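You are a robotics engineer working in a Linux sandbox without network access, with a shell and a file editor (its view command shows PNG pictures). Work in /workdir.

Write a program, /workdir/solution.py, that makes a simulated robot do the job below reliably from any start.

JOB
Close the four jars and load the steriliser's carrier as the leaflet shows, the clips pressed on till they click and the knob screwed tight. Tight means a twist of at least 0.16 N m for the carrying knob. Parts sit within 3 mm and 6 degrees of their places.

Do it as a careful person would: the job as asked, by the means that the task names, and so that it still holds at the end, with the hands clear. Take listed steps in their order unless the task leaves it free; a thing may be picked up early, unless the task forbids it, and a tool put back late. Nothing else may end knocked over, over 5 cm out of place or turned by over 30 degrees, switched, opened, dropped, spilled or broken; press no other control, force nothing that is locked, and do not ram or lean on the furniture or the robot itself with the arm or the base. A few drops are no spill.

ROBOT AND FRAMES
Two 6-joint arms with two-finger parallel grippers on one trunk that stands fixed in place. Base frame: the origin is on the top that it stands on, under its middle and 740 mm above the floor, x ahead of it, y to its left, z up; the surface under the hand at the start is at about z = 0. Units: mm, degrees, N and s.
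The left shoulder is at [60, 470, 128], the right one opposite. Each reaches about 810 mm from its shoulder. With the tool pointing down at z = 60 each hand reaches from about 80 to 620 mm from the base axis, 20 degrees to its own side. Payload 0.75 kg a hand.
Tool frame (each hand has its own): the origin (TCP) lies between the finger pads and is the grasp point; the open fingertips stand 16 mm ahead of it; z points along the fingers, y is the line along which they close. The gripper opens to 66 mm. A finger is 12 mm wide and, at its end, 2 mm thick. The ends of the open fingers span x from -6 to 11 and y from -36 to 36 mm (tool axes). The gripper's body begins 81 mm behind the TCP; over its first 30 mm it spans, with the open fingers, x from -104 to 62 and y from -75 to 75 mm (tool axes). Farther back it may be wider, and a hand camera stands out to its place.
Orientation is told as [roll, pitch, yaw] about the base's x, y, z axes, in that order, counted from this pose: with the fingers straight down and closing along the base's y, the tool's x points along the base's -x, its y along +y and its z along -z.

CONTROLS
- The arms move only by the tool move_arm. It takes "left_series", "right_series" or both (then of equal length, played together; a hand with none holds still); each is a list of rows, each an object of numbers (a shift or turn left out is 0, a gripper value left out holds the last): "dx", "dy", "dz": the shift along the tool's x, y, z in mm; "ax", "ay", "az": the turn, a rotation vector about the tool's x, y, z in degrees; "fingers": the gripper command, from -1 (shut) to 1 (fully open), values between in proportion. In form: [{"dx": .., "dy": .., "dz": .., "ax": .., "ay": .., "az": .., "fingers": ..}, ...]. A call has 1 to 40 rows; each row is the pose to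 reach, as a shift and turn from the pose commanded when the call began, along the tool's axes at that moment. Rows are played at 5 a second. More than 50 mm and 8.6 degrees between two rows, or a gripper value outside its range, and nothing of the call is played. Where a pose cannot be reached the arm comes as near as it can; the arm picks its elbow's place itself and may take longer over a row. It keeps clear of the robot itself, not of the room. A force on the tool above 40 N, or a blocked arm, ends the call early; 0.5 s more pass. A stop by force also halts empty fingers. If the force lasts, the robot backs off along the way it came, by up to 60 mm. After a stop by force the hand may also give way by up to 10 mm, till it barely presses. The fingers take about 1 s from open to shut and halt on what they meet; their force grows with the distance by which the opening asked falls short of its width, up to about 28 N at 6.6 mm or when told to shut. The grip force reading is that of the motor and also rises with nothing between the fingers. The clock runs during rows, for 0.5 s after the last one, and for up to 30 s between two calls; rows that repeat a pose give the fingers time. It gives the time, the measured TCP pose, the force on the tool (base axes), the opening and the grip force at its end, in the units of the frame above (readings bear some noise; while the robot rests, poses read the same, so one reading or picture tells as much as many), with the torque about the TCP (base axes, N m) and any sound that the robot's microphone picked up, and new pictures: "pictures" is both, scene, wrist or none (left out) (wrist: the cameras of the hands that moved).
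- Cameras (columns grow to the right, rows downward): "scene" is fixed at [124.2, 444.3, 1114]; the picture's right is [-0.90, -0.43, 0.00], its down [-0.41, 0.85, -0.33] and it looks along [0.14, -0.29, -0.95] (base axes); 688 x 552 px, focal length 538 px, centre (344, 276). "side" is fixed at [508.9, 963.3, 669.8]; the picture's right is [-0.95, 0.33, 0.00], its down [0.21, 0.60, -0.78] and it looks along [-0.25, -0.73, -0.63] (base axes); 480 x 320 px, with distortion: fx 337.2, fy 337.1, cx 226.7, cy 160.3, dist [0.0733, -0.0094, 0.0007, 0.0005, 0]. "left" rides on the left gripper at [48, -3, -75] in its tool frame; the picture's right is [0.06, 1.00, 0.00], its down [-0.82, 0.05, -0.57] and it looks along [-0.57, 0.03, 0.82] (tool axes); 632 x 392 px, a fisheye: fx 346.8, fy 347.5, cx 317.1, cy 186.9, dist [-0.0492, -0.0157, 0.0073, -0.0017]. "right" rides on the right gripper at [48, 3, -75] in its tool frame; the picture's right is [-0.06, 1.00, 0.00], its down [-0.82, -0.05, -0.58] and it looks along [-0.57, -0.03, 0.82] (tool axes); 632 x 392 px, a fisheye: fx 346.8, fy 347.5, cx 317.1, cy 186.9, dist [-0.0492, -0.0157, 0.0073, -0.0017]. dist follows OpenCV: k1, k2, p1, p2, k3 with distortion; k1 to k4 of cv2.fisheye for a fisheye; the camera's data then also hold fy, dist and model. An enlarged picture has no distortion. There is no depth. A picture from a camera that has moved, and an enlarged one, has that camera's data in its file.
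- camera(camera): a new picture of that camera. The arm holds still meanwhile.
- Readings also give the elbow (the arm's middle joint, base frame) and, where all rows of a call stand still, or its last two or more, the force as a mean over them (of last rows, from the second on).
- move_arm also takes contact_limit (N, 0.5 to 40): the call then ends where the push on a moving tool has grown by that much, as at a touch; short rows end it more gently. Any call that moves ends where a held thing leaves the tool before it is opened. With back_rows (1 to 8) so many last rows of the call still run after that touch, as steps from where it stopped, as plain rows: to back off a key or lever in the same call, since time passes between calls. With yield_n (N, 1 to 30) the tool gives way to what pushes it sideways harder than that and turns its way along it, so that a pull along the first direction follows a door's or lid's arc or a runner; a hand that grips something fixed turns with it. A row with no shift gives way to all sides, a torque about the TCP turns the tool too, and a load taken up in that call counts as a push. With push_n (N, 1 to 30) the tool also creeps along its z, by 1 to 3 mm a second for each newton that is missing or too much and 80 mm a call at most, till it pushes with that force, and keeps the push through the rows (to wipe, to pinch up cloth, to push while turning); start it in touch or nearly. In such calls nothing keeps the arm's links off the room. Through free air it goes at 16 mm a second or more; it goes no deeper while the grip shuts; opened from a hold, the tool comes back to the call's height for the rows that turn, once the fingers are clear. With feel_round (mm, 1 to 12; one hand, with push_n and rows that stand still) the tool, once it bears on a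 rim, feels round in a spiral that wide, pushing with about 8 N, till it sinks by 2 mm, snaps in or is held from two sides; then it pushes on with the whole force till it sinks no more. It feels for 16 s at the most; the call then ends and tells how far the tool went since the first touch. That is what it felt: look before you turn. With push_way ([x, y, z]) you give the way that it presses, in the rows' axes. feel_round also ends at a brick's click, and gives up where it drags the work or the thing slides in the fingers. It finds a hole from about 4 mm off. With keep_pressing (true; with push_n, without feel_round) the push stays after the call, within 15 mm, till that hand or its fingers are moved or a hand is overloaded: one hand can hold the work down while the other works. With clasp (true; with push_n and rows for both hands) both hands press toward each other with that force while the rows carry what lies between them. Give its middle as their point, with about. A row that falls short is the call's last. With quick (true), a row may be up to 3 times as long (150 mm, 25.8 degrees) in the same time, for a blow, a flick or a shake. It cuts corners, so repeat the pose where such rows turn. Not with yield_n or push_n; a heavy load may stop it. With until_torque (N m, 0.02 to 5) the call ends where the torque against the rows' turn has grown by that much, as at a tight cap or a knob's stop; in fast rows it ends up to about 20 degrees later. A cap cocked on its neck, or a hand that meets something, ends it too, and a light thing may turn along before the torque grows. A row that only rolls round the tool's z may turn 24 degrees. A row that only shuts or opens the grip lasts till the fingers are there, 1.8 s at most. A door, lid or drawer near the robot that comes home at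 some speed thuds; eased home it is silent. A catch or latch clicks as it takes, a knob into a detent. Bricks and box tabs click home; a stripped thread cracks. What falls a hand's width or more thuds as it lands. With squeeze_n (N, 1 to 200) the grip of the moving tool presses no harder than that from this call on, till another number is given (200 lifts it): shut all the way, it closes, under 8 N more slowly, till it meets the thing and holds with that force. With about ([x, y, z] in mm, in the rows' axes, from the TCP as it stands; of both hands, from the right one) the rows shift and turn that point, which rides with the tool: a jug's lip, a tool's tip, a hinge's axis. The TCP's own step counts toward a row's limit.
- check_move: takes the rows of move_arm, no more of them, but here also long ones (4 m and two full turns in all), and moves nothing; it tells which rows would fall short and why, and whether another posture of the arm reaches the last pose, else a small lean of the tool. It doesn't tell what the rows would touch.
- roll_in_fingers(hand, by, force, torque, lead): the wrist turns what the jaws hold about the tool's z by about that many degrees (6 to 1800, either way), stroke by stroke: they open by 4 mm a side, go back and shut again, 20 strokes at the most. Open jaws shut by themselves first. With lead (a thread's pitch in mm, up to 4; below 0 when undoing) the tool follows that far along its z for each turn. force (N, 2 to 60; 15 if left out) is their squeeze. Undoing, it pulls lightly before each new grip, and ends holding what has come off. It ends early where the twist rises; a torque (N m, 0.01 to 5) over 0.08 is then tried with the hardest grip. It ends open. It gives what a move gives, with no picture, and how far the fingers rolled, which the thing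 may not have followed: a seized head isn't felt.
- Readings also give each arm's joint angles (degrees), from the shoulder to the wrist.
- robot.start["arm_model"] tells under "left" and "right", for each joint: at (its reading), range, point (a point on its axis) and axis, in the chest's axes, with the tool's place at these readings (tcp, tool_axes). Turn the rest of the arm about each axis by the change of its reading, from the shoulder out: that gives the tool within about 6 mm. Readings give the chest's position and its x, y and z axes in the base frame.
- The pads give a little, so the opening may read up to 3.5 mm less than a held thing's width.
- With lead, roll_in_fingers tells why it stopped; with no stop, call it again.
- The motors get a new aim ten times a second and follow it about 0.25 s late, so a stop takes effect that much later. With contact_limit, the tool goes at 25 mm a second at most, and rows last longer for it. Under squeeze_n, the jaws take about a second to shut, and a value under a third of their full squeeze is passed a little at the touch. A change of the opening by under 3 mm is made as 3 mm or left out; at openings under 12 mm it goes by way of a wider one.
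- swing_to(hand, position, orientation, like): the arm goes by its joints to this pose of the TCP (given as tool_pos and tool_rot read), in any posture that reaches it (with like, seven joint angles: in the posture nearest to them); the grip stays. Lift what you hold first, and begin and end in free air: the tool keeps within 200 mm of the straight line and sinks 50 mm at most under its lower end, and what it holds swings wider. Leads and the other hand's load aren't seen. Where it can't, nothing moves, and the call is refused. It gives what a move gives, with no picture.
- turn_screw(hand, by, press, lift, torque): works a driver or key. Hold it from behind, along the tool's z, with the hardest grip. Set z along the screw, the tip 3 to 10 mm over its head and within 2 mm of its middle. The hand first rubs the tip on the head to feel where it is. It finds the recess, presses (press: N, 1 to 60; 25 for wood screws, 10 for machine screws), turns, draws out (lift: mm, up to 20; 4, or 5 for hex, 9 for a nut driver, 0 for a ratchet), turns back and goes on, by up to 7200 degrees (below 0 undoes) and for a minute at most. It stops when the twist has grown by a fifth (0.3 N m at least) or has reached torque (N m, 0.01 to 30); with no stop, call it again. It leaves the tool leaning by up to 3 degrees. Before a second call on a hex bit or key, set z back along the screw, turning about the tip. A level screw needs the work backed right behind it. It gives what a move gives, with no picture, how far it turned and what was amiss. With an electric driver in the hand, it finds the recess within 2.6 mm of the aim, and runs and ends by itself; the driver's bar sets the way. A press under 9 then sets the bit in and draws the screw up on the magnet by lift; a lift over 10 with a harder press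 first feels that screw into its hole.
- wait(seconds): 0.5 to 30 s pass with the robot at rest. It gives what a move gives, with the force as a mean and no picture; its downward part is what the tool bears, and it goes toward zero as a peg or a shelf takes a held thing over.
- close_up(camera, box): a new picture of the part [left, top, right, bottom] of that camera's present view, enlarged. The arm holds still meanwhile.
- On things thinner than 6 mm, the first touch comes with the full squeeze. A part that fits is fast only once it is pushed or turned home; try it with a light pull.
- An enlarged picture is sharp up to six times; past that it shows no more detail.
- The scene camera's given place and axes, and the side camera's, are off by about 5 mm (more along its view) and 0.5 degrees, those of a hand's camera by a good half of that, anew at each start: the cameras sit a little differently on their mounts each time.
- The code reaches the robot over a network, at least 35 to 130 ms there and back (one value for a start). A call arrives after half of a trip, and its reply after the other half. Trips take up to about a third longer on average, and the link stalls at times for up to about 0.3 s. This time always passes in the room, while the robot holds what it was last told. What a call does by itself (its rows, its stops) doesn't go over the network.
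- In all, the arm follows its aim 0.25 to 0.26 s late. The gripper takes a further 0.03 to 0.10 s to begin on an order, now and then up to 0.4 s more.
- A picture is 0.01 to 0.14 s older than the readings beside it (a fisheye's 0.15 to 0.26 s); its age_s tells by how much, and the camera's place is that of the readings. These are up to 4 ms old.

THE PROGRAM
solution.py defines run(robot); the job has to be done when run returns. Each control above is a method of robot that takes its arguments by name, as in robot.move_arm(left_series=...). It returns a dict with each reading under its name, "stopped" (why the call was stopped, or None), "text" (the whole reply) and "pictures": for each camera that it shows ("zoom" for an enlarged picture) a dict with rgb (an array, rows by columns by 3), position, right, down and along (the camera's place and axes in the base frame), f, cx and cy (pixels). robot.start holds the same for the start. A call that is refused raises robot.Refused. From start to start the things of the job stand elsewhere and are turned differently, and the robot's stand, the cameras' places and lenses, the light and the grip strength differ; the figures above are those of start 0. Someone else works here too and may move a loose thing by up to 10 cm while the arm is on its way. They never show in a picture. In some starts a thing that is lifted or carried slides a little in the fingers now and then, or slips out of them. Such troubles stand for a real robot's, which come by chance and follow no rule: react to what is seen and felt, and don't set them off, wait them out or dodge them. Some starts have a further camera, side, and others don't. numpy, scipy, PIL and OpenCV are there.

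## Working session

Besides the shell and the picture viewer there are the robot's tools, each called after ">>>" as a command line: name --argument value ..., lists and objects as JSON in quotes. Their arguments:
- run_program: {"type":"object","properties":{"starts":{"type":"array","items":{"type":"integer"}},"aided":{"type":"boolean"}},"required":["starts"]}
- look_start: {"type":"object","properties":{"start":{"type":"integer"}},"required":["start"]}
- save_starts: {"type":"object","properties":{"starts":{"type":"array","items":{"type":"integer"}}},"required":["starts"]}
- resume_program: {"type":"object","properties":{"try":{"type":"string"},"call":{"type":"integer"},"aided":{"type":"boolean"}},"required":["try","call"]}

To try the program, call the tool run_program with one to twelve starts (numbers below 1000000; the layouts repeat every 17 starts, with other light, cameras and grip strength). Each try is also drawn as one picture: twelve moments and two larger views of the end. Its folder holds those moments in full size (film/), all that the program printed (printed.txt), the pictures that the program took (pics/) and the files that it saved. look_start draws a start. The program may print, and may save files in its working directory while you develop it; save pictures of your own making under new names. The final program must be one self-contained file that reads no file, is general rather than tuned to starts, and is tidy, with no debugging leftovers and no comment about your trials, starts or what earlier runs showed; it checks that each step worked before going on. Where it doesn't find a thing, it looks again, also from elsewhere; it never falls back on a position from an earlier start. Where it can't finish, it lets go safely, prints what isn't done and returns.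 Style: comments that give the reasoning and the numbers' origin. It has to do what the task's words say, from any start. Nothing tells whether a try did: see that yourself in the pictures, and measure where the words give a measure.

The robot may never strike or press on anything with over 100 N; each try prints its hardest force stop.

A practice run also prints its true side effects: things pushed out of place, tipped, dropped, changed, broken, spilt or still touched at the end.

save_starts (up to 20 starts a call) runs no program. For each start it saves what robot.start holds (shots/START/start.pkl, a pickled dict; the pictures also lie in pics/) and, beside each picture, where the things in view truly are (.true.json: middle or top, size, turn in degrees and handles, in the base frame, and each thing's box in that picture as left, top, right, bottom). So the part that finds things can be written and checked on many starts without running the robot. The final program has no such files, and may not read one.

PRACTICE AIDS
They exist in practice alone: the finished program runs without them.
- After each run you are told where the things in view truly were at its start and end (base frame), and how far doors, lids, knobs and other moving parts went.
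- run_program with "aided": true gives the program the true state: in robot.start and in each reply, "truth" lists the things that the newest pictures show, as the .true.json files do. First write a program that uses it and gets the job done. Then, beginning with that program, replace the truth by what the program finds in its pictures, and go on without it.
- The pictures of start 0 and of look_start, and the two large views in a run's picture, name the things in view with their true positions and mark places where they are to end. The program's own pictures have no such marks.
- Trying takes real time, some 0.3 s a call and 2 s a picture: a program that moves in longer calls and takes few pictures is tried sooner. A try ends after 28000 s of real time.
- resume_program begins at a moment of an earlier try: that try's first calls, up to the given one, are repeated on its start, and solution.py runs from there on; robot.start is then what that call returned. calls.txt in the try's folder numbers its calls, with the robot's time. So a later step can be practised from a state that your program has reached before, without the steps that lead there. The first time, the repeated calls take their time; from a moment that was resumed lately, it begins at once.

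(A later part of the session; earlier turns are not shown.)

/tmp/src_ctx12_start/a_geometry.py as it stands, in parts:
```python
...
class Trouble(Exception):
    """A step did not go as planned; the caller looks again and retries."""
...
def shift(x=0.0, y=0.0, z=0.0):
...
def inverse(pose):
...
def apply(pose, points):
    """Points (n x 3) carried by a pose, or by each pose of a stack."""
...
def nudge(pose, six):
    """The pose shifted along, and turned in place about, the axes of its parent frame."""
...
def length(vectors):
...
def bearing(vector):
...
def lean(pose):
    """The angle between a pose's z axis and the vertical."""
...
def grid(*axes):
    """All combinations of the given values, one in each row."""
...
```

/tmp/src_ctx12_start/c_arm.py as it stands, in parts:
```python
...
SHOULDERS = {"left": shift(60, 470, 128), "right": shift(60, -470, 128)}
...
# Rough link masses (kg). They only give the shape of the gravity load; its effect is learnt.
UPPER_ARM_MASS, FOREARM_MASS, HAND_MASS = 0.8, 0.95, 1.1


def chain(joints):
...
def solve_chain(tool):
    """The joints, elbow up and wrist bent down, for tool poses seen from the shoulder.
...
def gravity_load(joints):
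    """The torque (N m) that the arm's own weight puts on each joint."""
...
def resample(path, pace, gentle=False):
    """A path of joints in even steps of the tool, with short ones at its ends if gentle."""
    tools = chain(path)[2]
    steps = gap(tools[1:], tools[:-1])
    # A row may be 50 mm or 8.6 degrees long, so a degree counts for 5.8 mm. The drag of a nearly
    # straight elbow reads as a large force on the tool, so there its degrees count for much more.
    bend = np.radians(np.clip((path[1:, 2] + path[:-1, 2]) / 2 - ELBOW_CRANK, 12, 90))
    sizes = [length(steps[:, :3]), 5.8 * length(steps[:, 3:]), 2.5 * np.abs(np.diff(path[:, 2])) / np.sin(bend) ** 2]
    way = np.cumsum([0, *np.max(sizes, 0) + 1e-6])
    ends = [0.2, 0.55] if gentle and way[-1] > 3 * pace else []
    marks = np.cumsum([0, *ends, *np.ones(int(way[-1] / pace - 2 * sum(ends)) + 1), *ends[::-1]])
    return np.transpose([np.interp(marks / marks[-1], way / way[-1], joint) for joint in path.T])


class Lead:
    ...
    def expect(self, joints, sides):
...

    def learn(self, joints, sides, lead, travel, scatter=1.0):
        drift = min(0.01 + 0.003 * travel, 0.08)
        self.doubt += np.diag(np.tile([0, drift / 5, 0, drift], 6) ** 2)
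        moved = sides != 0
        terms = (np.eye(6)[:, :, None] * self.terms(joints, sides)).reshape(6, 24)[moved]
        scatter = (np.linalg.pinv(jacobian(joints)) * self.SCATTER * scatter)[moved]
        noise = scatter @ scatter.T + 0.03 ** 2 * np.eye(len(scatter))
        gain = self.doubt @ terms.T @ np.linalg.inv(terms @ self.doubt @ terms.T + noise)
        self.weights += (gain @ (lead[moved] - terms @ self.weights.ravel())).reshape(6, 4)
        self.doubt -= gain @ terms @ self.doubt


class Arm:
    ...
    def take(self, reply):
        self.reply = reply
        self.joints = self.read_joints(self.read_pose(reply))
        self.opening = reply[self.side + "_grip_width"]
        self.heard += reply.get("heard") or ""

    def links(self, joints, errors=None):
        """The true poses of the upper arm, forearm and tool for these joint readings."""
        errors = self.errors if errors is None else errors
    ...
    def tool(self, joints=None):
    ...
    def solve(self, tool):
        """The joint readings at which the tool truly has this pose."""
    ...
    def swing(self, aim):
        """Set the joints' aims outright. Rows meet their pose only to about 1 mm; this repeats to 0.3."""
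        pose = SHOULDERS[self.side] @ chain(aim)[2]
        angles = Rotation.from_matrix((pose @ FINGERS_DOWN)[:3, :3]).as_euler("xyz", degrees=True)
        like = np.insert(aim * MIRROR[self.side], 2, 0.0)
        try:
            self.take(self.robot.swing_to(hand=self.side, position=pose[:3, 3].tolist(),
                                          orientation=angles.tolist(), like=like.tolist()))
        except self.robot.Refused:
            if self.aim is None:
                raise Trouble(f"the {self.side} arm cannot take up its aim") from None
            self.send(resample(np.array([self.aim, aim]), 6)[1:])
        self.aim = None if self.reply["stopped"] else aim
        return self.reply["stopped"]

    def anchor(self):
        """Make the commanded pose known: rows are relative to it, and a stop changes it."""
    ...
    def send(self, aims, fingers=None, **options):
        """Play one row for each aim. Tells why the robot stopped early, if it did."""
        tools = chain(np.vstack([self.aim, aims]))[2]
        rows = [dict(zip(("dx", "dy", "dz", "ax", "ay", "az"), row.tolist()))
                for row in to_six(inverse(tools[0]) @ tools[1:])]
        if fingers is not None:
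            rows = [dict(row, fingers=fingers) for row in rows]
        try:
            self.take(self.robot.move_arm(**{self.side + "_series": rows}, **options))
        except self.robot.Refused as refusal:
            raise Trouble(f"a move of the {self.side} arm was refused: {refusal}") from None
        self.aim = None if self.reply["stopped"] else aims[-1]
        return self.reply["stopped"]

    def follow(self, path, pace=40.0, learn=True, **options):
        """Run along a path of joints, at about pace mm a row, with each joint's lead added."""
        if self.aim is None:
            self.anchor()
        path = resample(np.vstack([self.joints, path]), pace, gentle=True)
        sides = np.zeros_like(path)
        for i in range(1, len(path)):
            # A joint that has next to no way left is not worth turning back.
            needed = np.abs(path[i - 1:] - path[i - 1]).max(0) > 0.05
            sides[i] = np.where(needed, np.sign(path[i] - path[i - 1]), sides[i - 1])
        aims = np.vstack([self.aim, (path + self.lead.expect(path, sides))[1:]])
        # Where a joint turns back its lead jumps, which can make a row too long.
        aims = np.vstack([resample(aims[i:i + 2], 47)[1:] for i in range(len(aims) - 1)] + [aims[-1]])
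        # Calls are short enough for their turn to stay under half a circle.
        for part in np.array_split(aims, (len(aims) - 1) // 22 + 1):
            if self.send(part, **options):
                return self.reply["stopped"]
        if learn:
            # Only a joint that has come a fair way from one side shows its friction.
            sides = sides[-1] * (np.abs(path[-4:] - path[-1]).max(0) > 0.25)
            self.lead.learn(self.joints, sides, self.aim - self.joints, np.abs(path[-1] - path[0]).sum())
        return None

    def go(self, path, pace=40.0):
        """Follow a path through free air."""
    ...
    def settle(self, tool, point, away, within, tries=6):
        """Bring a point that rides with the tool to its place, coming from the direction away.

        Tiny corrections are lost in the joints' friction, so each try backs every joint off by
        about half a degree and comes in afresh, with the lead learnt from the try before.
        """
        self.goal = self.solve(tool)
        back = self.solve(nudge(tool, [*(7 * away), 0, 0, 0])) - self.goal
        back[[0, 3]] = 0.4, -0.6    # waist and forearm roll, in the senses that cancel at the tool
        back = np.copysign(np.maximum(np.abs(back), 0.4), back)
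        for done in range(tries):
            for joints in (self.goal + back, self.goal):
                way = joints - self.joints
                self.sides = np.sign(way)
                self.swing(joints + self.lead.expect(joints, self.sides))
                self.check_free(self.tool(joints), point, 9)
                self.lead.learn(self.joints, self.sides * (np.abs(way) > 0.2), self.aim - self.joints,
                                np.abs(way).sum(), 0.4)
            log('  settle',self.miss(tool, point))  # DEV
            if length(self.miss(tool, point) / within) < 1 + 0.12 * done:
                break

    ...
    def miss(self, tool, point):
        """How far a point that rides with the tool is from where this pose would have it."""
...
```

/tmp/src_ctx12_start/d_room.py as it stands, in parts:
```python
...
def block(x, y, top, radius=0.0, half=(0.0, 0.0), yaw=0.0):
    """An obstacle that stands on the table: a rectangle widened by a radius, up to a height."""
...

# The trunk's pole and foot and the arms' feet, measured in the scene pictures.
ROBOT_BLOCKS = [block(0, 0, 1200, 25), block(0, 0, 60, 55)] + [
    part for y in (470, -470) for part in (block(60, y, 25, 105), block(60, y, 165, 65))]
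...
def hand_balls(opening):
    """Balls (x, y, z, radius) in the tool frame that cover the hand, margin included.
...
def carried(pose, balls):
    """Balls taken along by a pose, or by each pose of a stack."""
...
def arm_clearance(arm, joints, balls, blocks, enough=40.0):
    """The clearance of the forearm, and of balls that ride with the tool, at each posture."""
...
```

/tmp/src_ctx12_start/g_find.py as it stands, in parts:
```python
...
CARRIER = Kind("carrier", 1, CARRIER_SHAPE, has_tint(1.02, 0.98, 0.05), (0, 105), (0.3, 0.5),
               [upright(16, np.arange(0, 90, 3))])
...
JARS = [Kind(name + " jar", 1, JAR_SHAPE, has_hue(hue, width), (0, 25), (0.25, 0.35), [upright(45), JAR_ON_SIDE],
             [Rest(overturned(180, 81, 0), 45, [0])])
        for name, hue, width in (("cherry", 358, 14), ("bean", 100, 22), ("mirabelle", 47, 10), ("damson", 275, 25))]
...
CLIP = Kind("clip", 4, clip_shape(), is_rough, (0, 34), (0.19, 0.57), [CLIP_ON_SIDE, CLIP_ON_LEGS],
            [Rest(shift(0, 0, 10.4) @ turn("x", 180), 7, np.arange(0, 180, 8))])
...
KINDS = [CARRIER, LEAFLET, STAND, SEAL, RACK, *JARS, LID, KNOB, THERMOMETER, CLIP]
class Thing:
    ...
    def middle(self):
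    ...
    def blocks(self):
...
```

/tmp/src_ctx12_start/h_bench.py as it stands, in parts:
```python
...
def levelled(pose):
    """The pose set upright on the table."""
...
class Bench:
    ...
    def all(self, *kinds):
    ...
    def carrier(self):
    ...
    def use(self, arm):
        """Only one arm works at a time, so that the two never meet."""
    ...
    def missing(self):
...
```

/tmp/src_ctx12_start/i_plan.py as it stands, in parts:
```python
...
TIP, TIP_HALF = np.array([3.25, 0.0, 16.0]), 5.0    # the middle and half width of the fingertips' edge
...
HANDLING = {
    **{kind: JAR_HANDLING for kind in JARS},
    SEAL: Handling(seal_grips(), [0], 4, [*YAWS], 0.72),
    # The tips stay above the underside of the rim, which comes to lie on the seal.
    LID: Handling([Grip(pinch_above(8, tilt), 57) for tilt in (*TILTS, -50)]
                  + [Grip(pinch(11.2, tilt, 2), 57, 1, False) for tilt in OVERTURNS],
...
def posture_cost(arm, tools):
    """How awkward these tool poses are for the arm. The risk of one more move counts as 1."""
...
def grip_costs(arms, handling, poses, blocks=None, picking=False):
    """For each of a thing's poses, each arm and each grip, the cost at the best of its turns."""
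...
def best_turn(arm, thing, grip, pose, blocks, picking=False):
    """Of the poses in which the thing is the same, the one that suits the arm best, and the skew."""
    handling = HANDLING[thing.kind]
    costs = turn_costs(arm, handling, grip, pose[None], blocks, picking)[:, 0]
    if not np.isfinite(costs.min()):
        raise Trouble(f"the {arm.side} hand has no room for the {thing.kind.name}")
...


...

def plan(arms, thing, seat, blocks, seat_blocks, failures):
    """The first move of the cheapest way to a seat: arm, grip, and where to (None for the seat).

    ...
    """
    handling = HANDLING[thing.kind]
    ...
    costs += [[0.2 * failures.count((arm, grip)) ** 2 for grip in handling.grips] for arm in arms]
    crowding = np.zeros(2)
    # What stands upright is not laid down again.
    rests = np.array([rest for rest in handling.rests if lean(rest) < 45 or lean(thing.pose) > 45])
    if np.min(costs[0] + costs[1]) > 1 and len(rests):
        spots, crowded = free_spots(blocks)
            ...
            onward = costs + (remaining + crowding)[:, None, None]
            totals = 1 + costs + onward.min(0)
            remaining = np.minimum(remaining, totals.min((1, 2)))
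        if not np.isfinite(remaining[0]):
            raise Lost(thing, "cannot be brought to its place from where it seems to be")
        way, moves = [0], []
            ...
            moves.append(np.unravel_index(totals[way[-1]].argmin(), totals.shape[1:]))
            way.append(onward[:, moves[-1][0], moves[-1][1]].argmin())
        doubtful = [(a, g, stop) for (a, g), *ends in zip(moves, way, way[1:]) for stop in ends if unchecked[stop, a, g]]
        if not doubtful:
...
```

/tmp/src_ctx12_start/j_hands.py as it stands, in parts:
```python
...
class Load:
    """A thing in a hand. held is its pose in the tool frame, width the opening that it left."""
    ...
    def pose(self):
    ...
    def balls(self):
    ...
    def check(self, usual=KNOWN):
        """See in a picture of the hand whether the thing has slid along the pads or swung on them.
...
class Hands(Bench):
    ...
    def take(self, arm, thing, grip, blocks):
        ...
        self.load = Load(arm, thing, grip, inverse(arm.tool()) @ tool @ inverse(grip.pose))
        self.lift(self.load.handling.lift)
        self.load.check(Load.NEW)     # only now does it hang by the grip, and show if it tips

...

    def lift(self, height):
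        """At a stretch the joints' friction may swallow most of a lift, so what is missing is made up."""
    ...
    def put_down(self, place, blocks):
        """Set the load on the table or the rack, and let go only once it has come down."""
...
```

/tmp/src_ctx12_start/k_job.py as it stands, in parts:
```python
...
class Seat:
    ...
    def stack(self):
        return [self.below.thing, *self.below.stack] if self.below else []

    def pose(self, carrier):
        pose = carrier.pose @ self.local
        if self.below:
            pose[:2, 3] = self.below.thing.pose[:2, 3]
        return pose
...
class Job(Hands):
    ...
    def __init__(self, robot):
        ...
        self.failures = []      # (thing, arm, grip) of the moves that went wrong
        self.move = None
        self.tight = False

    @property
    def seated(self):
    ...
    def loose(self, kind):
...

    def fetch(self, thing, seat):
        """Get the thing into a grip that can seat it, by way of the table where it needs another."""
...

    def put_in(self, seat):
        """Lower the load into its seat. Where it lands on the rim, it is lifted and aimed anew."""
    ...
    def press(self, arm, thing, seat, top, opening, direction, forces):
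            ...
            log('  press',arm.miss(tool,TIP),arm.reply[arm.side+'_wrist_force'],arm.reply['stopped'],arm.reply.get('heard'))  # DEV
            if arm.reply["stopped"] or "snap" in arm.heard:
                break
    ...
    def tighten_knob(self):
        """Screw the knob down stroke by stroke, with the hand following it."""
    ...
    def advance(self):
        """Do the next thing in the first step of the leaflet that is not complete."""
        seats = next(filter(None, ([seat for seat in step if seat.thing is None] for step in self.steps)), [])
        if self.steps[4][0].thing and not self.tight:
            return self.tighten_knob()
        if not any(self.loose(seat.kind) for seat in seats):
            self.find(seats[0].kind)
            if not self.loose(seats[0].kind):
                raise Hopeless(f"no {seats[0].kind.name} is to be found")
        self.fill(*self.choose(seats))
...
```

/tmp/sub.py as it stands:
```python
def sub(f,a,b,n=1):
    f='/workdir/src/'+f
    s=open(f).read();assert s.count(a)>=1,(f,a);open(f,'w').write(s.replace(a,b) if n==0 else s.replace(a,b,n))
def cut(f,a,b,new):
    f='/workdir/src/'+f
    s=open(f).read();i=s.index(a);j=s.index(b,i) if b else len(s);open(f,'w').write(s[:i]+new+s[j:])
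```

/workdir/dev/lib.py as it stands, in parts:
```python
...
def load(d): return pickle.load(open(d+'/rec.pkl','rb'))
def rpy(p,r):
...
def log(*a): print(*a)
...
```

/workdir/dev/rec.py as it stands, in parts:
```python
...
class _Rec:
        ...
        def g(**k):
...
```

```bash
cd /workdir && cat > /tmp/body.py <<'E'
exec(open('/workdir/dev/lib.py').read())
rows=[];P=[]
for d in sorted(glob.glob('runs/03[3-6]_*')):
    try: st,calls,S=load(d)
    except Exception: continue
    for i,(n,k,r) in enumerate(calls):
        if not isinstance(r,dict) or n not in('move_arm','swing_to'): continue
        for side in('left','right'):
            if not (side+'_series' in k or k.get('hand')==side): continue
            T=rpy(r[side+'_tool_pos'],r[side+'_tool_rot'])
            b=carried(T,hand_balls(66));g=(length(b[:,:2])-b[:,3])
            w=apply(T,[[0,0,-200]])[0]
            if 'body' in r['text']: print(d,i,side,'tcp',T[:3,3],'wrist',w,'gap',g.min(),b[g.argmin()],r[side+'_joint angles'], r[side+'_elbow'])
            P.append((*T[:3,3],*w,g.min(),'body' in r['text']))
P=np.array(P)
m=(P[:,0]<60)&(np.abs(P[:,1])<300)
print(np.unique(P[m].round(-1),axis=0))
E
python3 /tmp/body.py
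```

```text
runs/036_start204 958 left tcp [-42.7 157.2 260.2] wrist [-91.58 110.93 448.53] gap 76.94611625585013 [-87.89  35.91 335.48  18.  ] [112.9, 6.1, 0.0, 78.5, -8.4, 113.3, 2.1] [24.9, 386.0, 419.8]
runs/036_start204 1039 left tcp [-68.1  91.  267.6] wrist [-183.74   91.62  430.78] gap 73.22445890773463 [-55.75  50.13 288.76   1.75] [122.8, 18.7, 0.0, 64.2, -32.4, 114.2, -55.0] [-23.0, 342.0, 393.1]
runs/036_start204 1318 left tcp [-54.6  95.6 275.7] wrist [-170.79   93.33  438.47] gap 65.53352385446023 [-52.35  44.32 333.11   3.06] [121.4, 17.0, 0.0, 65.2, -32.7, 114.9, -57.0] [-15.0, 347.1, 397.9]
runs/036_start204 1410 right tcp [ -46.5 -150.2  272.5] wrist [ -97.34 -116.73  463.01] gap 81.79362742822164 [-93.63 -34.52 355.07  18.  ] [114.0, 5.8, 0.0, 76.1, -10.3, 112.9, 2.5] [24.0, -387.9, 420.1]
[[-140.  130.  120. -310.  180.  200.  150.    0.]
 [-140.  140.  130. -320.  190.  210.  170.    0.]
 [-130.  130.  130. -310.  170.  210.  150.    0.]
 [-120.  130.  130. -300.  170.  210.  140.    0.]
 [-100.  -90.  130. -260.  -90.  250.  110.    0.]
 [ -90.  -80.  130. -250.  -80.  250.  100.    0.]
 [ -90.  -70.  120. -250.  -60.  250.   90.    0.]
 [ -90.  100.  260. -200.  100.  430.   90.    0.]
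 [ -80.   80.  250. -200.   90.  420.   80.    0.]
 [ -80.  100.  110. -240.   80.  230.  100.    0.]
 [ -70.   90.  270. -180.   90.  430.   70.    0.]
 [ -60. -160.  280. -110. -120.  470.   90.    0.]
 [ -60. -150.  270. -110. -120.  460.   80.    0.]
 [ -50. -150.  270. -100. -120.  460.   80.    0.]
 [ -50. -120.  200. -150. -120.  370.   80.    0.]
 [ -50.  100.  280. -170.   90.  440.   70.    0.]
 [ -40.   80.   70.  150.   80.  140.   30.    0.]
 [ -40.  160.  260.  -90.  110.  450.   80.    0.]
 [  40.  -80.  210.  -70. -210.  310.   60.    0.]
 [  40.  100.  210.  -70.  230.  310.   80.    0.]
 [  40.  200.  230.  -50.  260.  400.  150.    0.]
 [  40.  260.   20.   50.  260.  220.  140.    0.]
 [  40.  260.   30.   40.  260.  230.  140.    0.]
 [  40.  260.   30.   50.  260.  230.  140.    0.]
 [  40.  260.   40.   50.  260.  240.  140.    0.]
 [  40.  260.   50.   50.  260.  250.  140.    0.]
 [  60.  100.  210. -100.  190.  290.   60.    0.]]
```

View /workdir/start0/pics/000_scene.png

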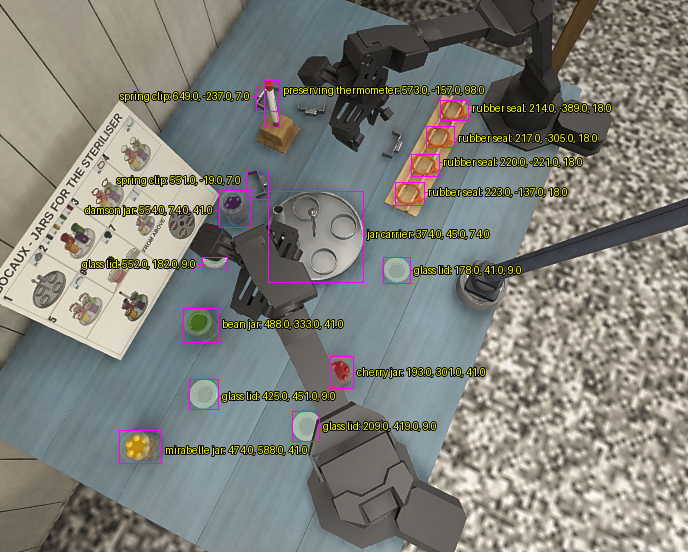

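```bash
cd /workdir && cat > /tmp/e1.py <<'E'
exec(open('/workdir/dev/sub.py').read())
f='c_arm.py'
sub(f,'''        self.heard += reply.get("heard") or ""
''','''        self.heard += reply.get("heard") or ""
        # A row that falls short is not told as a stop, but it ends the call all the same.
        self.stopped = "a row was out of reach" if "out of reach" in reply.get("text", "") else reply.get("stopped")
''')
sub(f,'self.reply["stopped"]','self.stopped',0)
sub('k_job.py','arm.reply["stopped"]','arm.stopped',0)
sub(f,'''        except self.robot.Refused as refusal:
            raise''','''        except self.robot.Refused as refusal:
            self.aim = None
            raise''')
sub(f,'''    def learn(self, joints, sides, lead, travel, scatter=1.0):
        drift''','''    def learn(self, joints, sides, lead, travel, scatter=1.0):
        # Sag and friction come to 2 degrees at most; a joint that is farther off is being held up.
        if np.abs(lead - self.expect(joints, sides)).max() > 3.5:
            raise Trouble("an arm does not get where it is sent")
        drift''')
sub('d_room.py','''# The trunk's pole and foot and the arms' feet, measured in the scene pictures.
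ROBOT_BLOCKS = [block(0, 0, 1200, 25), block(0, 0, 60, 55)] + [''','''# The trunk's pole and foot and the arms' feet, measured in the scene pictures, and the space behind
# the pole, which the robot keeps its arms out of.
ROBOT_BLOCKS = [block(0, 0, 1200, 25), block(0, 0, 60, 55), block(-130, 0, 1200, 40, (50, 80))] + [''')
E
python3 /tmp/e1.py; grep -n "stopped" src/*.py | grep -v DEV; cat dev/p3.py; ls shots | head -50; python3 - <<'E'
exec(open('/workdir/dev/lib.py').read())
for s in range(17):
    import glob
    f=glob.glob(f'/workdir/shots/{s}/pics/*scene.true.json')
    if not f: print(s,'none');continue
    d=json.load(open(f[0]))
    if s==0: print(d if not isinstance(d,list) else d[:3])
E
```

```text
src/c_arm.py:168:        self.stopped = "a row was out of reach" if "out of reach" in reply.get("text", "") else reply.get("stopped")
src/c_arm.py:227:        self.aim = None if self.stopped else aim
src/c_arm.py:228:        return self.stopped
src/c_arm.py:237:        """Play one row for each aim. Tells why the robot stopped early, if it did."""
src/c_arm.py:248:        self.aim = None if self.stopped else aims[-1]
src/c_arm.py:249:        return self.stopped
src/c_arm.py:267:                return self.stopped
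src/c_arm.py:276:        stopped = self.follow(path, pace)
src/c_arm.py:277:        if stopped:
src/c_arm.py:278:            raise Trouble(f"the {self.side} arm was stopped: {stopped}")
src/c_arm.py:308:        if self.stopped or length(self.miss(tool, point)) > lag:
src/j_hands.py:233:        """Lower the load through the mouth of its place; tells how far above the place it stopped."""
src/j_hands.py:237:            stopped = arm.advance(shift(0, 0, height) @ tool)
src/j_hands.py:239:            if stopped:
src/j_hands.py:240:                raise Trouble(f"the {arm.side} arm was stopped: {stopped}")
src/k_job.py:160:            if arm.stopped or "snap" in arm.heard:
src/k_job.py:238:            stopped = arm.roll(part, 15, until_torque=0.15)
src/k_job.py:240:            if stopped or self.twist(arm) > 0.2:
src/k_job.py:249:            stopped = arm.roll(1, 2)
src/k_job.py:251:            if stopped:
src/k_job.py:252:                raise Trouble(f"the {arm.side} arm was stopped: {stopped}")
exec(open('dev/lib.py').read())
D=pickle.load(open('dev/det.pkl','rb'));K={k.name:k for k in KINDS}
for s in (list(map(int,sys.argv[1:])) or sorted(D)):
    st=pickle.load(open(f'shots/{s%17}/start.pkl','rb'))
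    b=Job(type('R',(),{'start':st}));b.things=[Thing(K[n],p) for n,p in D[s]];print('==',s);b.searched=True
    if not b.all(CARRIER): print([n for n,p in D[s]]);continue
    for t in b.things:
        z={'seal':16,'thermometer':6}.get(t.kind.name,0)
        if lean(t.pose)<10: t.pose=shift(0,0,z)@levelled(t.pose)
        elif t.kind is CLIP: t.pose[2,3]=7
    for step in b.steps:
        while 1:
            seats=[x for x in step if x.thing is None and (not x.below or x.below.thing) and b.loose(x.kind)]
            if not seats: break
            t0=time.time();t,seat=b.choose(seats);P=seat.pose(b.carrier);out=[]
            log=lambda *a: out.append(a)
            try: plan(b.arms,t,P,b.blocks(t),b.blocks(t,*seat.stack),[])
            except Trouble as e: print(t.kind.name,t.pose[:2,3].round(),e)
            if out and (out[0][2]>3.2 or t.kind in(KNOB,THERMOMETER) or time.time()-t0>5): print(t.kind.name,t.pose[:2,3].round(),*out[0],round(time.time()-t0,1))
            t.pose=P;seat.thing=t
0
1
10
11
12
13
14
15
16
2
3
4
5
6
7
8
9
{'time_s': 0.0, 'things': [{'name': 'jar carrier', 'centre': [374.0, 45.0, 74.0], 'size': [214.0, 214.0, 147.0], 'yaw': -92.0, 'tilt': 0, 'foot_top_z': [0.0, 147.0], 'box': [268, 191, 363, 282]}, {'name': 'cherry jar', 'centre': [193.0, 301.0, 41.0], 'size': [57.0, 57.0, 81.0], 'yaw': -99.0, 'tilt': 0, 'foot_top_z': [0.0, 81.0], 'box': [330, 356, 353, 388]}, {'name': 'rubber seal', 'centre': [223.0, -137.0, 18.0], 'size': [68.0, 57.0, 4.0], 'yaw': 178.0, 'tilt': 0, 'foot_top_z': [16.0, 20.0], 'box': [395, 182, 424, 205]}, {'name': 'glass lid', 'centre': [552.0, 182.0, 9.0], 'size': [57.0, 57.0, 17.0], 'yaw': 3.0, 'tilt': 0, 'foot_top_z': [0.0, 17.0], 'box': [202, 257, 227, 269]}, {'name': 'bean jar', 'centre': [488.0, 333.0, 41.0], 'size': [57.0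, 57.0, 81.0], 'yaw': 152.0, 'tilt': 0, 'foot_top_z': [0.0, 81.0], 'box': [183, 308, 218, 342]}, {'name': 'rubber seal', 'centre': [220.0, -221.0, 18.0], 'size': [68.0, 57.0, 4.0], 'yaw': 178.0, 'tilt': 0, 'foot_top_z': [16.0, 20.0], 'box': [411, 154, 439, 176]}, {'name': 'glass lid', 'centre': [178.0, 41.0, 9.0], 'size': [57.0, 57.0, 17.0], 'yaw': 155.0, 'tilt': 0, 'foot_top_z': [0.0, 17.0], 'box': [383, 257, 410, 283]}, {'name': 'mirabelle jar', 'centre': [474.0, 588.0, 41.0], 'size': [57.0, 57.0, 81.0], 'yaw': 169.0, 'tilt': 0, 'foot_top_z': [0.0, 81.0], 'box': [119, 430, 161, 463]}, {'name': 'rubber seal', 'centre': [217.0, -305.0, 18.0], 'size': [68.0, 57.0, 4.0], 'yaw': 178.0, 'tilt': 0, 'foot_top_z': [16.0, 20.0], 'box': [426, 126, 454, 147]}, {'name': 'glass lid', 'centre': [425.0, 451.0, 9.0], 'size': [57.0, 57.0, 17.0], 'yaw': 24.0, 'tilt': 0, 'foot_top_z': [0.0, 17.0], 'box': [189, 379, 218, 409]}, {'name': 'damson jar', 'centre': [554.0, 74.0, 41.0], 'size': [57.0, 57.0, 81.0], 'yaw': 128.0, 'tilt': 0, 'foot_top_z': [0.0, 81.0], 'box': [219, 190, 250, 227]}, {'name': 'rubber seal', 'centre': [214.0, -389.0, 18.0], 'size': [68.0, 57.0, 4.0], 'yaw': 178.0, 'tilt': 0, 'foot_top_z': [16.0, 20.0], 'box': [440, 100, 468, 120]}, {'name': 'glass lid', 'centre': [209.0, 419.0, 9.0], 'size': [57.0, 57.0, 17.0], 'yaw': 134.0, 'tilt': 0, 'foot_top_z': [0.0, 17.0], 'box': [292, 411, 319, 441]}, {'name': 'preserving thermometer', 'centre': [573.0, -157.0, 98.0], 'size': [17.0, 17.0, 184.0], 'yaw': -92.0, 'tilt': 0, 'foot_top_z': [6.0, 190.0], 'box': [264, 80, 279, 127]}, {'name': 'spring clip', 'centre': [649.0, -237.0, 7.0], 'size': [68.0, 14.0, 34.0], 'yaw': 86.0, 'tilt': 90, 'foot_top_z': [0.0, 14.0], 'box': [256, 85, 279, 111]}, {'name': 'spring clip', 'centre': [551.0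, -19.0, 7.0], 'size': [68.0, 14.0, 34.0], 'yaw': -44.0, 'tilt': 90, 'foot_top_z': [0.0, 14.0], 'box': [247, 169, 268, 199]}]}
```

```bash
cd /workdir && cat > /tmp/e2.py <<'E'
exec(open('/workdir/dev/sub.py').read())
f='c_arm.py'
sub(f,'''        # Sag and friction come to 2 degrees at most; a joint that is farther off is being held up.
        if np.abs(lead - self.expect(joints, sides)).max() > 3.5:
            raise Trouble("an arm does not get where it is sent")
''','')
sub(f,'''            self.lead.learn(self.joints, sides, self.aim - self.joints, np.abs(path[-1] - path[0]).sum())
        return None
''','''            self.learn(sides, np.abs(path[-1] - path[0]).sum())
        return None

    def learn(self, sides, travel, scatter=1.0):
        """Learn from the lead that a move has left. Beyond 3.5 degrees it is no friction, but an obstacle."""
        lead = self.aim - self.joints
        if np.abs(lead - self.lead.expect(self.joints, sides)).max() > 1.5: log('SURPRISE',lead-self.lead.expect(self.joints, sides),self.joints)  # DEV
        if np.abs(lead - self.lead.expect(self.joints, sides)).max() > 3.5:
            self.anchor()
            raise Trouble(f"the {self.side} arm is held up")
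        self.lead.learn(self.joints, sides, lead, travel, scatter)
''')
sub(f,'''                self.lead.learn(self.joints, self.sides * (np.abs(way) > 0.2), self.aim - self.joints,
                                np.abs(way).sum(), 0.4)
''','''                self.learn(self.sides * (np.abs(way) > 0.2), np.abs(way).sum(), 0.4)
''')
E
python3 /tmp/e2.py; cat > dev/hem.py <<'E'
exec(open('dev/lib.py').read())
D=pickle.load(open('dev/det.pkl','rb'));K={k.name:k for k in KINDS}
print({s:len(D[s]) for s in D})
def later(b,thing,w):
    n=next(i for i,step in enumerate(b.steps) if any(s.kind is thing.kind for s in step))
    gone=b.all(*{s.kind for step in b.steps[:n] for s in step})
    ghosts=[Thing(s.kind,b.carrier.pose@s.local) for step in b.steps[:n+1] for s in step if s.kind is not thing.kind or len(step)>1 and thing.kind not in JARS]
    return b.blocks(thing,*gone)+[p+[0,0,0,0,0,w,w] for g in ghosts for p in g.blocks()]
for s in (list(map(int,sys.argv[1:])) or sorted(D)):
    st=pickle.load(open(f'shots/{s%17}/start.pkl','rb'))
    b=Job(type('R',(),{'start':st}));b.things=[Thing(K[n],p) for n,p in D[s]];print('==',s,s%17,b.carrier.pose[:2,3] if b.all(CARRIER) else None,[k.name for k in b.missing()])
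    if not b.all(CARRIER): continue
    for t in b.things:
        z={'seal':16,'thermometer':6}.get(t.kind.name,0)
        if lean(t.pose)<10: t.pose=shift(0,0,z)@levelled(t.pose)
        elif t.kind is CLIP: t.pose[2,3]=7
    t0=time.time()
    for t in b.things:
        if t.kind not in HANDLING: continue
        c=[grip_costs(b.arms,HANDLING[t.kind],t.pose[None],B,picking=True)[0] for B in (b.blocks(t),later(b,t,0),later(b,t,4))]
        if max(x.min() for x in c)>1.1: print('  ',t.kind.name,t.middle.round(),[(round(x.min(),2),int(np.isfinite(x).sum())) for x in c])
    print('   time',round(time.time()-t0,1))
E
python3 dev/hem.py
```

```text
{18: 17, 19: 22, 20: 19, 22: 21, 23: 21, 24: 22, 25: 22, 29: 22, 32: 22, 33: 21}
== 18 1 None ['carrier', 'seal', 'mirabelle jar', 'damson jar']
== 19 2 [400.55 -57.41] []
   clip [593. -49.   7.] [(np.float64(0.32), 4), (np.float64(0.52), 1), (np.float64(inf), 0)]
   clip [ 676. -155.    7.] [(np.float64(1.48), 2), (np.float64(1.48), 2), (np.float64(1.48), 2)]
   time 21.2
== 20 3 [339.81  88.72] ['seal', 'cherry jar', 'lid']
   clip [610.   0.   7.] [(np.float64(1.21), 3), (np.float64(1.21), 3), (np.float64(1.21), 3)]
   time 20.1
== 22 5 [384.84  65.59] ['cherry jar']
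   clip [620. -64.   7.] [(np.float64(1.31), 3), (np.float64(1.31), 3), (np.float64(1.31), 3)]
   time 21.0
== 23 6 [348.45  52.34] ['cherry jar']
   time 23.3
== 24 7 [407.98   8.52] []
   time 21.8
== 25 8 [373.73  61.74] []
   time 23.6
== 29 12 [343.26  28.  ] []
   time 21.2
== 32 15 [421.81 -57.89] []
   clip [ 581. -115.    7.] [(np.float64(0.18), 7), (np.float64(0.85), 2), (np.float64(1.19), 2)]
   time 20.0
== 33 16 [378.01  18.5 ] ['mirabelle jar']
   time 20.6
```

```bash
cd /workdir && cat dev/calls.py; grep -nE "TROUBLE|plan|lift|gripped|PLACED" runs/036_start123/out.txt | cut -c1-260 | head -40; python3 - <<'E'
exec(open('/workdir/dev/lib.py').read())
st,calls,S=load('runs/036_start123')
for i in range(194,212):
    n,k,r=calls[i]
    if not isinstance(r,dict) or 'left_tool_pos' not in r: print(i+1,n);continue
    q=solve_chain(inverse(SHOULDERS['left'])@rpy(r['left_tool_pos'],r['left_tool_rot']))
    print(i+1,n,len(k.get('left_series',[])),r['t'],r['left_tool_pos'],q.round(1),gravity_load(q)[1].round(1),r['left_wrist_force'],r['left_grip_width'],r['stopped'])
E
```

```text
exec(open('dev/lib.py').read())
st,calls,S=load('runs/'+sys.argv[1]);side=sys.argv[2];name=sys.argv[3]
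for i in range(int(sys.argv[4])-1,int(sys.argv[5])):
    n,k,r=calls[i]
    if not isinstance(r,dict) or side+'_tool_pos' not in r: print(i+1,n,r if not isinstance(r,dict) else '');continue
    rows=k.get(side+'_series')
    j=[t for t in r.get('truth') or [] if name in t['name']]
    print(i+1,n,len(rows) if rows else '',r[side+'_tool_pos'],r[side+'_tool_rot'],np.array(r[side+'_joint angles'])[[0,1,3,4,5,6]],r[side+'_wrist_force'],r[side+'_grip_width'],r['stopped'] and r['stopped'][:18],r.get('heard') or '',j and j[0]['centre'])
    if rows and len(sys.argv)>6: print('     ',np.array([[x[a] for a in ('dx','dy','dz','ax','ay','az')] for x in rows])[:int(sys.argv[6])].round(1).tolist())
93:[88] plan [('left', 0, 0, [331.0, 158.0])] 1.07
100:[106] gripped 56.2 33.0 skew 0
101:[107] TROUBLE the left arm was stopped: stopped in row 4 (left hand): the held thing left the tool; the commanded pose is now the measured one ['  File "solution.py", line 2054, in lift', '    ~~~~~~^^^^^^^^^^^^^^^^^^^^^^^^^', '    raise Trouble(f"the {sel
102:[109] TROUBLE the mirabelle jar is not where it was ['  File "solution.py", line 2478, in recover', '    ~~~~~~~~~~~~~~~~~^^', '    raise Lost(load.thing)']
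109:[118] plan [('left', 1, 10, [424.0, 148.0])] 1.12
115:[130] gripped 55.8 32.3 skew 0
116:[131]   lift [-0.13  0.06 -1.52]
128:[152] PLACED cherry jar [0.18 0.44 0.68] -0.2255030720701967 0.10234010980261746 t 273.8
130:[152] plan [('left', 0, 0, [413.0, 54.0])] 1.1
136:[164] gripped 56.3 32.4 skew 0
137:[165]   lift [-1.25  0.66 -0.42]
148:[185] PLACED bean jar [-0.49 -0.4   0.69] -0.3379315573827668 2.055774398474489 t 309.5
150:[185] plan [('left', 11, 60, [110.0, 200.0]), ('left', 0, 0, [320.0, 65.0])] 4.31
156:[198] gripped 50.1 33.1 skew 0
157:[199]   lift [ -2.18   2.19 -23.98]
158:[200]   lift [ -0.4    0.69 -18.25]
159:[201] TROUBLE the left arm was stopped: stopped in row 3 (left hand): the force on the tool passed its limit at 40 N (the readings are from after the stop); the commanded pose is now the measured one ['  File "solution.py", line 2054, in lift', '    ~~~~~~
160:[204] TROUBLE the left arm was stopped: stopped in row 2 (left hand): the force on the tool passed its limit at 40 N (the readings are from after the stop); the commanded pose is now the measured one ['  File "solution.py", line 1390, in go_by_joints', '  
161:[210] plan [('left', 16, 47, [150.0, 200.0]), ('left', 9, 45, [110.0, 200.0]), ('left', 0, 0, [331.0, 158.0])] 5.46
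164:[217] TROUBLE the mirabelle jar is not where it was ['  File "solution.py", line 2005, in look_at', '           ~~~~~~~~~~~~^^^^^^^^^^^^^^^^^^^^^^^^^^^^^', '    raise Lost(thing)']
169:[226] plan [('left', 0, 0, [331.0, 158.0])] 1.07
175:[238] gripped 55.1 32.6 skew 0
176:[239]   lift [ 0.46 -0.5  -0.76]
187:[258] PLACED mirabelle jar [-1.16 -1.2   0.77] 0.6919158359508302 2.3953140030997715 t 411.9
189:[258] plan [('left', 11, 60, [110.0, 200.0]), ('left', 0, 0, [320.0, 65.0])] 4.31
196:[273] gripped 49.9 32.9 skew 0
197:[274]   lift [ -1.83   1.81 -22.03]
198:[275]   lift [ -0.38  -0.7  -13.21]
199:[276]   lift [ -0.94   0.95 -16.62]
200:[277] TROUBLE the left arm was stopped: stopped in row 3 (left hand): the force on the tool passed its limit at 40 N (the readings are from after the stop); the commanded pose is now the measured one ['  File "solution.py", line 2054, in lift', '    ~~~~~~
201:[284] plan [('left', 11, 60, [110.0, 200.0]), ('left', 0, 0, [320.0, 65.0])] 4.52
209:[300] gripped 50.1 32.7 skew 0
210:[301]   lift [  0.14   0.12 -15.68]
211:[302] TROUBLE the left arm was stopped: stopped in row 3 (left hand): the force on the tool passed its limit at 40 N (the readings are from after the stop); the commanded pose is now the measured one ['  File "solution.py", line 2054, in lift', '    ~~~~~~
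212:[308] plan [('right', 11, 60, [110.0, 160.0]), ('left', 0, 0, [320.0, 65.0])] 4.61
219:[327] gripped 50.3 32.8 skew 0
220:[328]   lift [-1.21 -1.92 -7.26]
221:[329]   lift [ 0.18 -1.01 -1.06]
223:[332] TROUBLE the right arm was stopped: stopped in row 6 (right hand): the force on the tool passed its limit at 40 N (the readings are from after the stop); the commanded pose is now the measured one ['  File "solution.py", line 1390, in go_by_joints', '
224:[338] plan [('right', 11, 60, [110.0, 160.0]), ('left', 0, 0, [320.0, 65.0])] 4.76
195 close_up
196 swing_to 0 328.6 [628.3, -8.3, 54.6] [-43.9  58.   48.5  47.4  19.8 -54.8] 12.8 [-9.9, 11.2, 3.7] 65.8 None
197 swing_to 0 329.5 [634.8, -11.3, 51.2] [-43.8  60.5  43.8  43.1  21.6 -50.3] 13.0 [-10.3, 11.2, 3.4] 65.8 None
198 move_arm 3 331.0 [636.4, -11.1, 50.9] [-43.7  60.9  43.3  43.4  21.7 -50.6] 13.0 [2.1, -2.9, 1.9] 50.1 None
199 move_arm 4 332.4 [634.7, -9.1, 51.4] [-43.8  60.8  42.4  39.4  24.1 -46.7] 13.0 [10.6, -11.9, -15.7] 50.1 None
200 move_arm 4 333.8 [636.4, -10.4, 57.0] [-43.7  60.7  41.9  39.   23.7 -46.2] 13.0 [19.5, -21.3, -18.4] 50.1 None
201 move_arm 3 335.4 [636.3, -8.8, 56.7] [-43.7  60.5  42.   39.2  24.3 -46.2] 13.0 [0.1, 1.6, -0.4] 50.1 stopped in row 3 (left hand): the force on the tool passed its limit at 40 N (the readings are from after the stop); the commanded pose is now the measured one
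202 swing_to 0 336.2 [636.6, -7.9, 56.5] [-43.7  60.5  42.1  39.3  24.4 -46.4] 13.0 [0.3, -1.8, -4.5] 50.1 None
203 move_arm 3 337.3 [636.6, -8.0, 56.9] [-43.7  60.5  42.1  39.5  24.3 -46.7] 13.0 [0.9, -1.1, -5.5] 50.1 None
204 move_arm 2 338.4 [635.5, -7.6, 53.6] [-43.7  60.4  42.8  39.9  24.  -47.1] 13.0 [0.3, -0.8, -0.3] 50.1 stopped in row 2 (left hand): the force on the tool passed its limit at 40 N (the readings are from after the stop); the commanded pose is now the measured one
205 swing_to 0 339.2 [635.0, -6.8, 52.7] [-43.7  60.3  43.   39.6  24.1 -47. ] 12.9 [2.1, -2.8, -4.4] 50.1 None
206 move_arm 3 340.4 [635.1, -6.9, 53.1] [-43.7  60.3  42.9  39.4  24.2 -46.9] 13.0 [3.5, -2.7, -5.4] 50.1 None
207 move_arm 2 341.4 [637.0, -11.6, 65.4] [-43.7  60.2  41.3  37.9  24.1 -45. ] 13.0 [14.8, -16.5, -16.0] 50.1 None
208 move_arm 9 345.6 [635.8, -11.4, 50.7] [-43.8  60.8  43.5  44.1  21.6 -51.6] 13.0 [3.2, -3.6, 1.8] 50.1 None
209 move_arm 3 347.4 [636.2, -10.9, 51.0] [-43.8  60.8  43.5  44.   21.6 -51.3] 13.0 [0.3, -0.5, 0.6] 64.0 None
210 move_arm 12 350.3 [615.5, -1.4, 82.9] [-44.5  51.6  56.2  55.5  18.9 -63.8] 12.4 [11.7, -13.0, -6.3] 64.0 None
211 move_arm 3 354.8 [615.3, -1.4, 83.9] [-44.5  51.5  56.3  55.8  18.9 -64.1] 12.4 [11.0, -12.3, -5.6] 64.0 None
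212 move_arm 14 358.6 [596.1, 258.3, 141.8] [-33.7  31.4  71.2  43.4  62.   -2.2] 10.4 [13.5, -9.3, -2.2] 64.0 None
```

```bash
cd /workdir && cat > /tmp/e3.py <<'E'
exec(open('/workdir/dev/sub.py').read())
f='c_arm.py'
sub(f,'''    sizes = [length(steps[:, :3]), 5.8 * length(steps[:, 3:]), 2.5 * np.abs(np.diff(path[:, 2])) / np.sin(bend) ** 2]
''','''    # A shoulder that is close to its limit rises only slowly.
    strain = np.clip(gravity_load(path[1:])[:, 1] - MOST_LOAD + 2.5, 0, 3.5)
    sizes = [length(steps[:, :3]), 5.8 * length(steps[:, 3:]), 2.5 * np.abs(np.diff(path[:, 2])) / np.sin(bend) ** 2,
             -13 * strain * np.diff(path[:, 1])]
''')
sub(f,'''UPPER_ARM_MASS, FOREARM_MASS, HAND_MASS = 0.8, 0.95, 1.1
''','''UPPER_ARM_MASS, FOREARM_MASS, HAND_MASS = 0.8, 0.95, 1.1
MOST_LOAD = 12.0    # N m of these; with 0.8 more the shoulder's motor no longer raises a jar
''')
f='j_hands.py'
sub(f,'''        self.lift(self.load.handling.lift)
        self.load.check(Load.NEW)''','''        if thing.kind in JARS and gravity_load(arm.joints)[1] > MOST_LOAD:
            self.draw_in(blocks)
        self.lift(self.load.handling.lift)
        self.load.check(Load.NEW)''')
sub(f,'''    def lift(self, height):''','''    def draw_in(self, blocks):
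        """Slide the load over the table toward the shoulder, till that has the strength to lift it."""
        load, arm = self.load, self.load.arm
        aside, way, yaw = grid(np.arange(-60, 61, 15), [30, 50, 70, 90, 110], [0, -10, 10, -20, 20]).T
        home = np.radians(bearing((SHOULDERS[arm.side] - load.pose)[:2, 3]) + aside)
        steps = np.column_stack([way * np.cos(home), way * np.sin(home), 0 * way, 0 * way, 0 * way, yaw])
        tools = nudge(shift(0, 0, 4) @ arm.tool(), np.linspace(0.1, 1, 10)[:, None, None] * steps)
        gaps = arm_clearance(arm, arm.solve(shift(0, 0, 10) @ tools), load.balls(), blocks).min(0)
        costs = (posture_cost(arm, tools).max(0) + way / 400 + np.exp(-gaps.clip(0) / 4)
                 + np.maximum(gravity_load(arm.solve(tools[-1]))[:, 1] - MOST_LOAD + 0.5, 0))
        best = np.argmin(np.where(gaps > 1, costs, np.inf))
        log('DRAW',steps[best],costs[best],gaps[best],gravity_load(arm.joints)[1],gravity_load(arm.solve(tools[-1,best]))[1])  # DEV
        if gaps[best] > 1 and np.isfinite(costs[best]):
            try:
                arm.go(arm.solve(tools[:, best]), pace=10)
            finally:
                # Should it have to be put back, then here.
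                sunk = shift(0, 0, load.taken_at[2, 3] - arm.tool()[2, 3])
                load.taken_at, load.taken_from = sunk @ arm.tool(), sunk @ load.pose
            log('  drawn',arm.miss(tools[-1,best],TIP),arm.reply[arm.side+'_wrist_force'])  # DEV

    def lift(self, height):''')
f='i_plan.py'
cut(f,'def plan(arms','    handling = HANDLING[thing.kind]\n    poses = np.array([thing.pose, seat])','''def plan(arms, thing, seat, blocks, seat_blocks, failures, coming=()):
    """The first move of the cheapest way to a seat: arm, grip, and where to (None for the seat).

    Where no one grip will do, the thing is set down on the table on the way, up to three times.
    Obstacles are checked only at those stops that the cheapest way comes to use. failures holds
    the pairs of arm and grip that have gone wrong; others get their turn first. With blocks that
    are yet to come, the first move goes to a stop, where the thing is to wait.
    """
''')
sub(f,'''    crowding = np.zeros(2)
''','''    crowding, blocks = np.zeros(2), [*blocks, *coming]
''')
sub(f,'''    if np.min(costs[0] + costs[1]) > 1 and len(rests):''','''    if len(rests) and (coming or np.min(costs[0] + costs[1]) > 1):''')
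sub(f,'''            totals = 1 + costs + onward.min(0)
''','''            totals = 1 + costs + onward.min(0)
            if coming:
                totals[0] = 1 + costs[0] + onward[2:].min(0, initial=np.inf)
''')
sub(f,'''            way.append(onward[:, moves[-1][0], moves[-1][1]].argmin())
''','''            first = 2 if coming and way == [0] else 1
            way.append(first + onward[first:, moves[-1][0], moves[-1][1]].argmin())
''')
f='k_job.py'
sub(f,'''        self.move = None
        self.tight = False
''','''        self.move = None
        self.handy = set()      # things that need not be brought out before their turn
        self.tight = False
''')
cut(f,'    def fetch(self, thing, seat):','    def put_in(self','''    def fetch(self, thing, seat, coming=()):
        """Get the thing into a grip that can seat it, by way of the table where it needs another.

        With blocks that are yet to come, it is only brought to a place where it can wait.
        """
        for _ in range(6):
            under = [other for other in self.seated if length((other.pose - thing.pose)[:2, 3]) < 20]
            here, there = self.blocks(thing, *under), self.blocks(thing, *seat.stack)
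            self.move = thing, None, None
            arm, grip, stop = plan(self.arms, thing, seat.pose(self.carrier), here, there,
                                   [failure[1:] for failure in self.failures], coming)
            self.move = thing, arm, grip
            self.take(arm, thing, grip, here)
            if stop is None:
                return
            self.put_down(stop, [*here, *coming])
            if coming:
                return
        raise Trouble(f"the {thing.kind.name} does not get to its place")

    def bring_out(self, seat):
        """Move the things of this seat's kind that the closed jars would hem in, while a hand gets at them."""
        # The lids' and clips' blocks reach down to the table; they are widened by 4 mm to be sure.
        coming = [part + [0, 0, 0, 0, 0, 4, 4] for upper in (*self.steps[2], *self.steps[3])
                  for part in Thing(upper.kind, upper.pose(self.carrier)).blocks()]
        for thing in self.loose(seat.kind):
            if thing not in self.handy:
                now, later = (grip_costs(self.arms, HANDLING[seat.kind], thing.pose[None], blocks, picking=True).min()
                              for blocks in (self.blocks(thing), self.blocks(thing, *self.all(*JARS)) + coming))
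                if np.isfinite(min(now, later)):    # else a jar may be in the way, which will go
                    self.handy.add(thing)
                if later > now + 0.7 and len(self.failures) < 3:
                    log('BRING OUT',thing.kind.name,thing.middle,now,later)  # DEV
                    self.handy.remove(thing)
                    self.fetch(thing, seat, coming)
                    self.handy.add(thing)

''')
sub(f,'''        return [self.below.thing, *self.below.stack] if self.below else []
''','''        return [self.below.thing, *self.below.stack] if self.below else []
''')
sub(f,'''        if self.below:
            pose[:2, 3] = self.below.thing.pose[:2, 3]''','''        if self.below and self.below.thing:
            pose[:2, 3] = self.below.thing.pose[:2, 3]''')
sub(f,'''        seats = next(filter(None, ([seat for seat in step if seat.thing is None] for step in self.steps)), [])
        if self.steps[4][0].thing and not self.tight:
            return self.tighten_knob()
''','''        if self.steps[4][0].thing and not self.tight:
            return self.tighten_knob()
        seats, *later = filter(None, ([seat for seat in step if seat.thing is None] for step in self.steps))
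        for step in later[:-1]:     # the thermometer, which comes last, can only wait in its stand
            self.bring_out(step[0])
''')
E
python3 /tmp/e3.py; grep -n "def bring_out" -A22 src/k_job.py
```

```text
113:    def bring_out(self, seat):
114-        """Move the things of this seat's kind that the closed jars would hem in, while a hand gets at them."""
115-        # The lids' and clips' blocks reach down to the table; they are widened by 4 mm to be sure.
116-        coming = [part + [0, 0, 0, 0, 0, 4, 4] for upper in (*self.steps[2], *self.steps[3])
117-                  for part in Thing(upper.kind, upper.pose(self.carrier)).blocks()]
118-        for thing in self.loose(seat.kind):
119-            if thing not in self.handy:
120-                now, later = (grip_costs(self.arms, HANDLING[seat.kind], thing.pose[None], blocks, picking=True).min()
121-                              for blocks in (self.blocks(thing), self.blocks(thing, *self.all(*JARS)) + coming))
122-                if np.isfinite(min(now, later)):    # else a jar may be in the way, which will go
123-                    self.handy.add(thing)
124-                if later > now + 0.7 and len(self.failures) < 3:
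125-                    log('BRING OUT',thing.kind.name,thing.middle,now,later)  # DEV
126-                    self.handy.remove(thing)
127-                    self.fetch(thing, seat, coming)
128-                    self.handy.add(thing)
129-
130-    def put_in(self, seat):
131-        """Lower the load into its seat. Where it lands on the rim, it is lifted and aimed anew."""
132-        load = self.load
133-        hosts = [thing for thing in seat.stack if thing.kind is not LID] or [self.carrier]     # glass hardly shows
134-        load.arm.heard = ""
135-        for _ in range(3):
```

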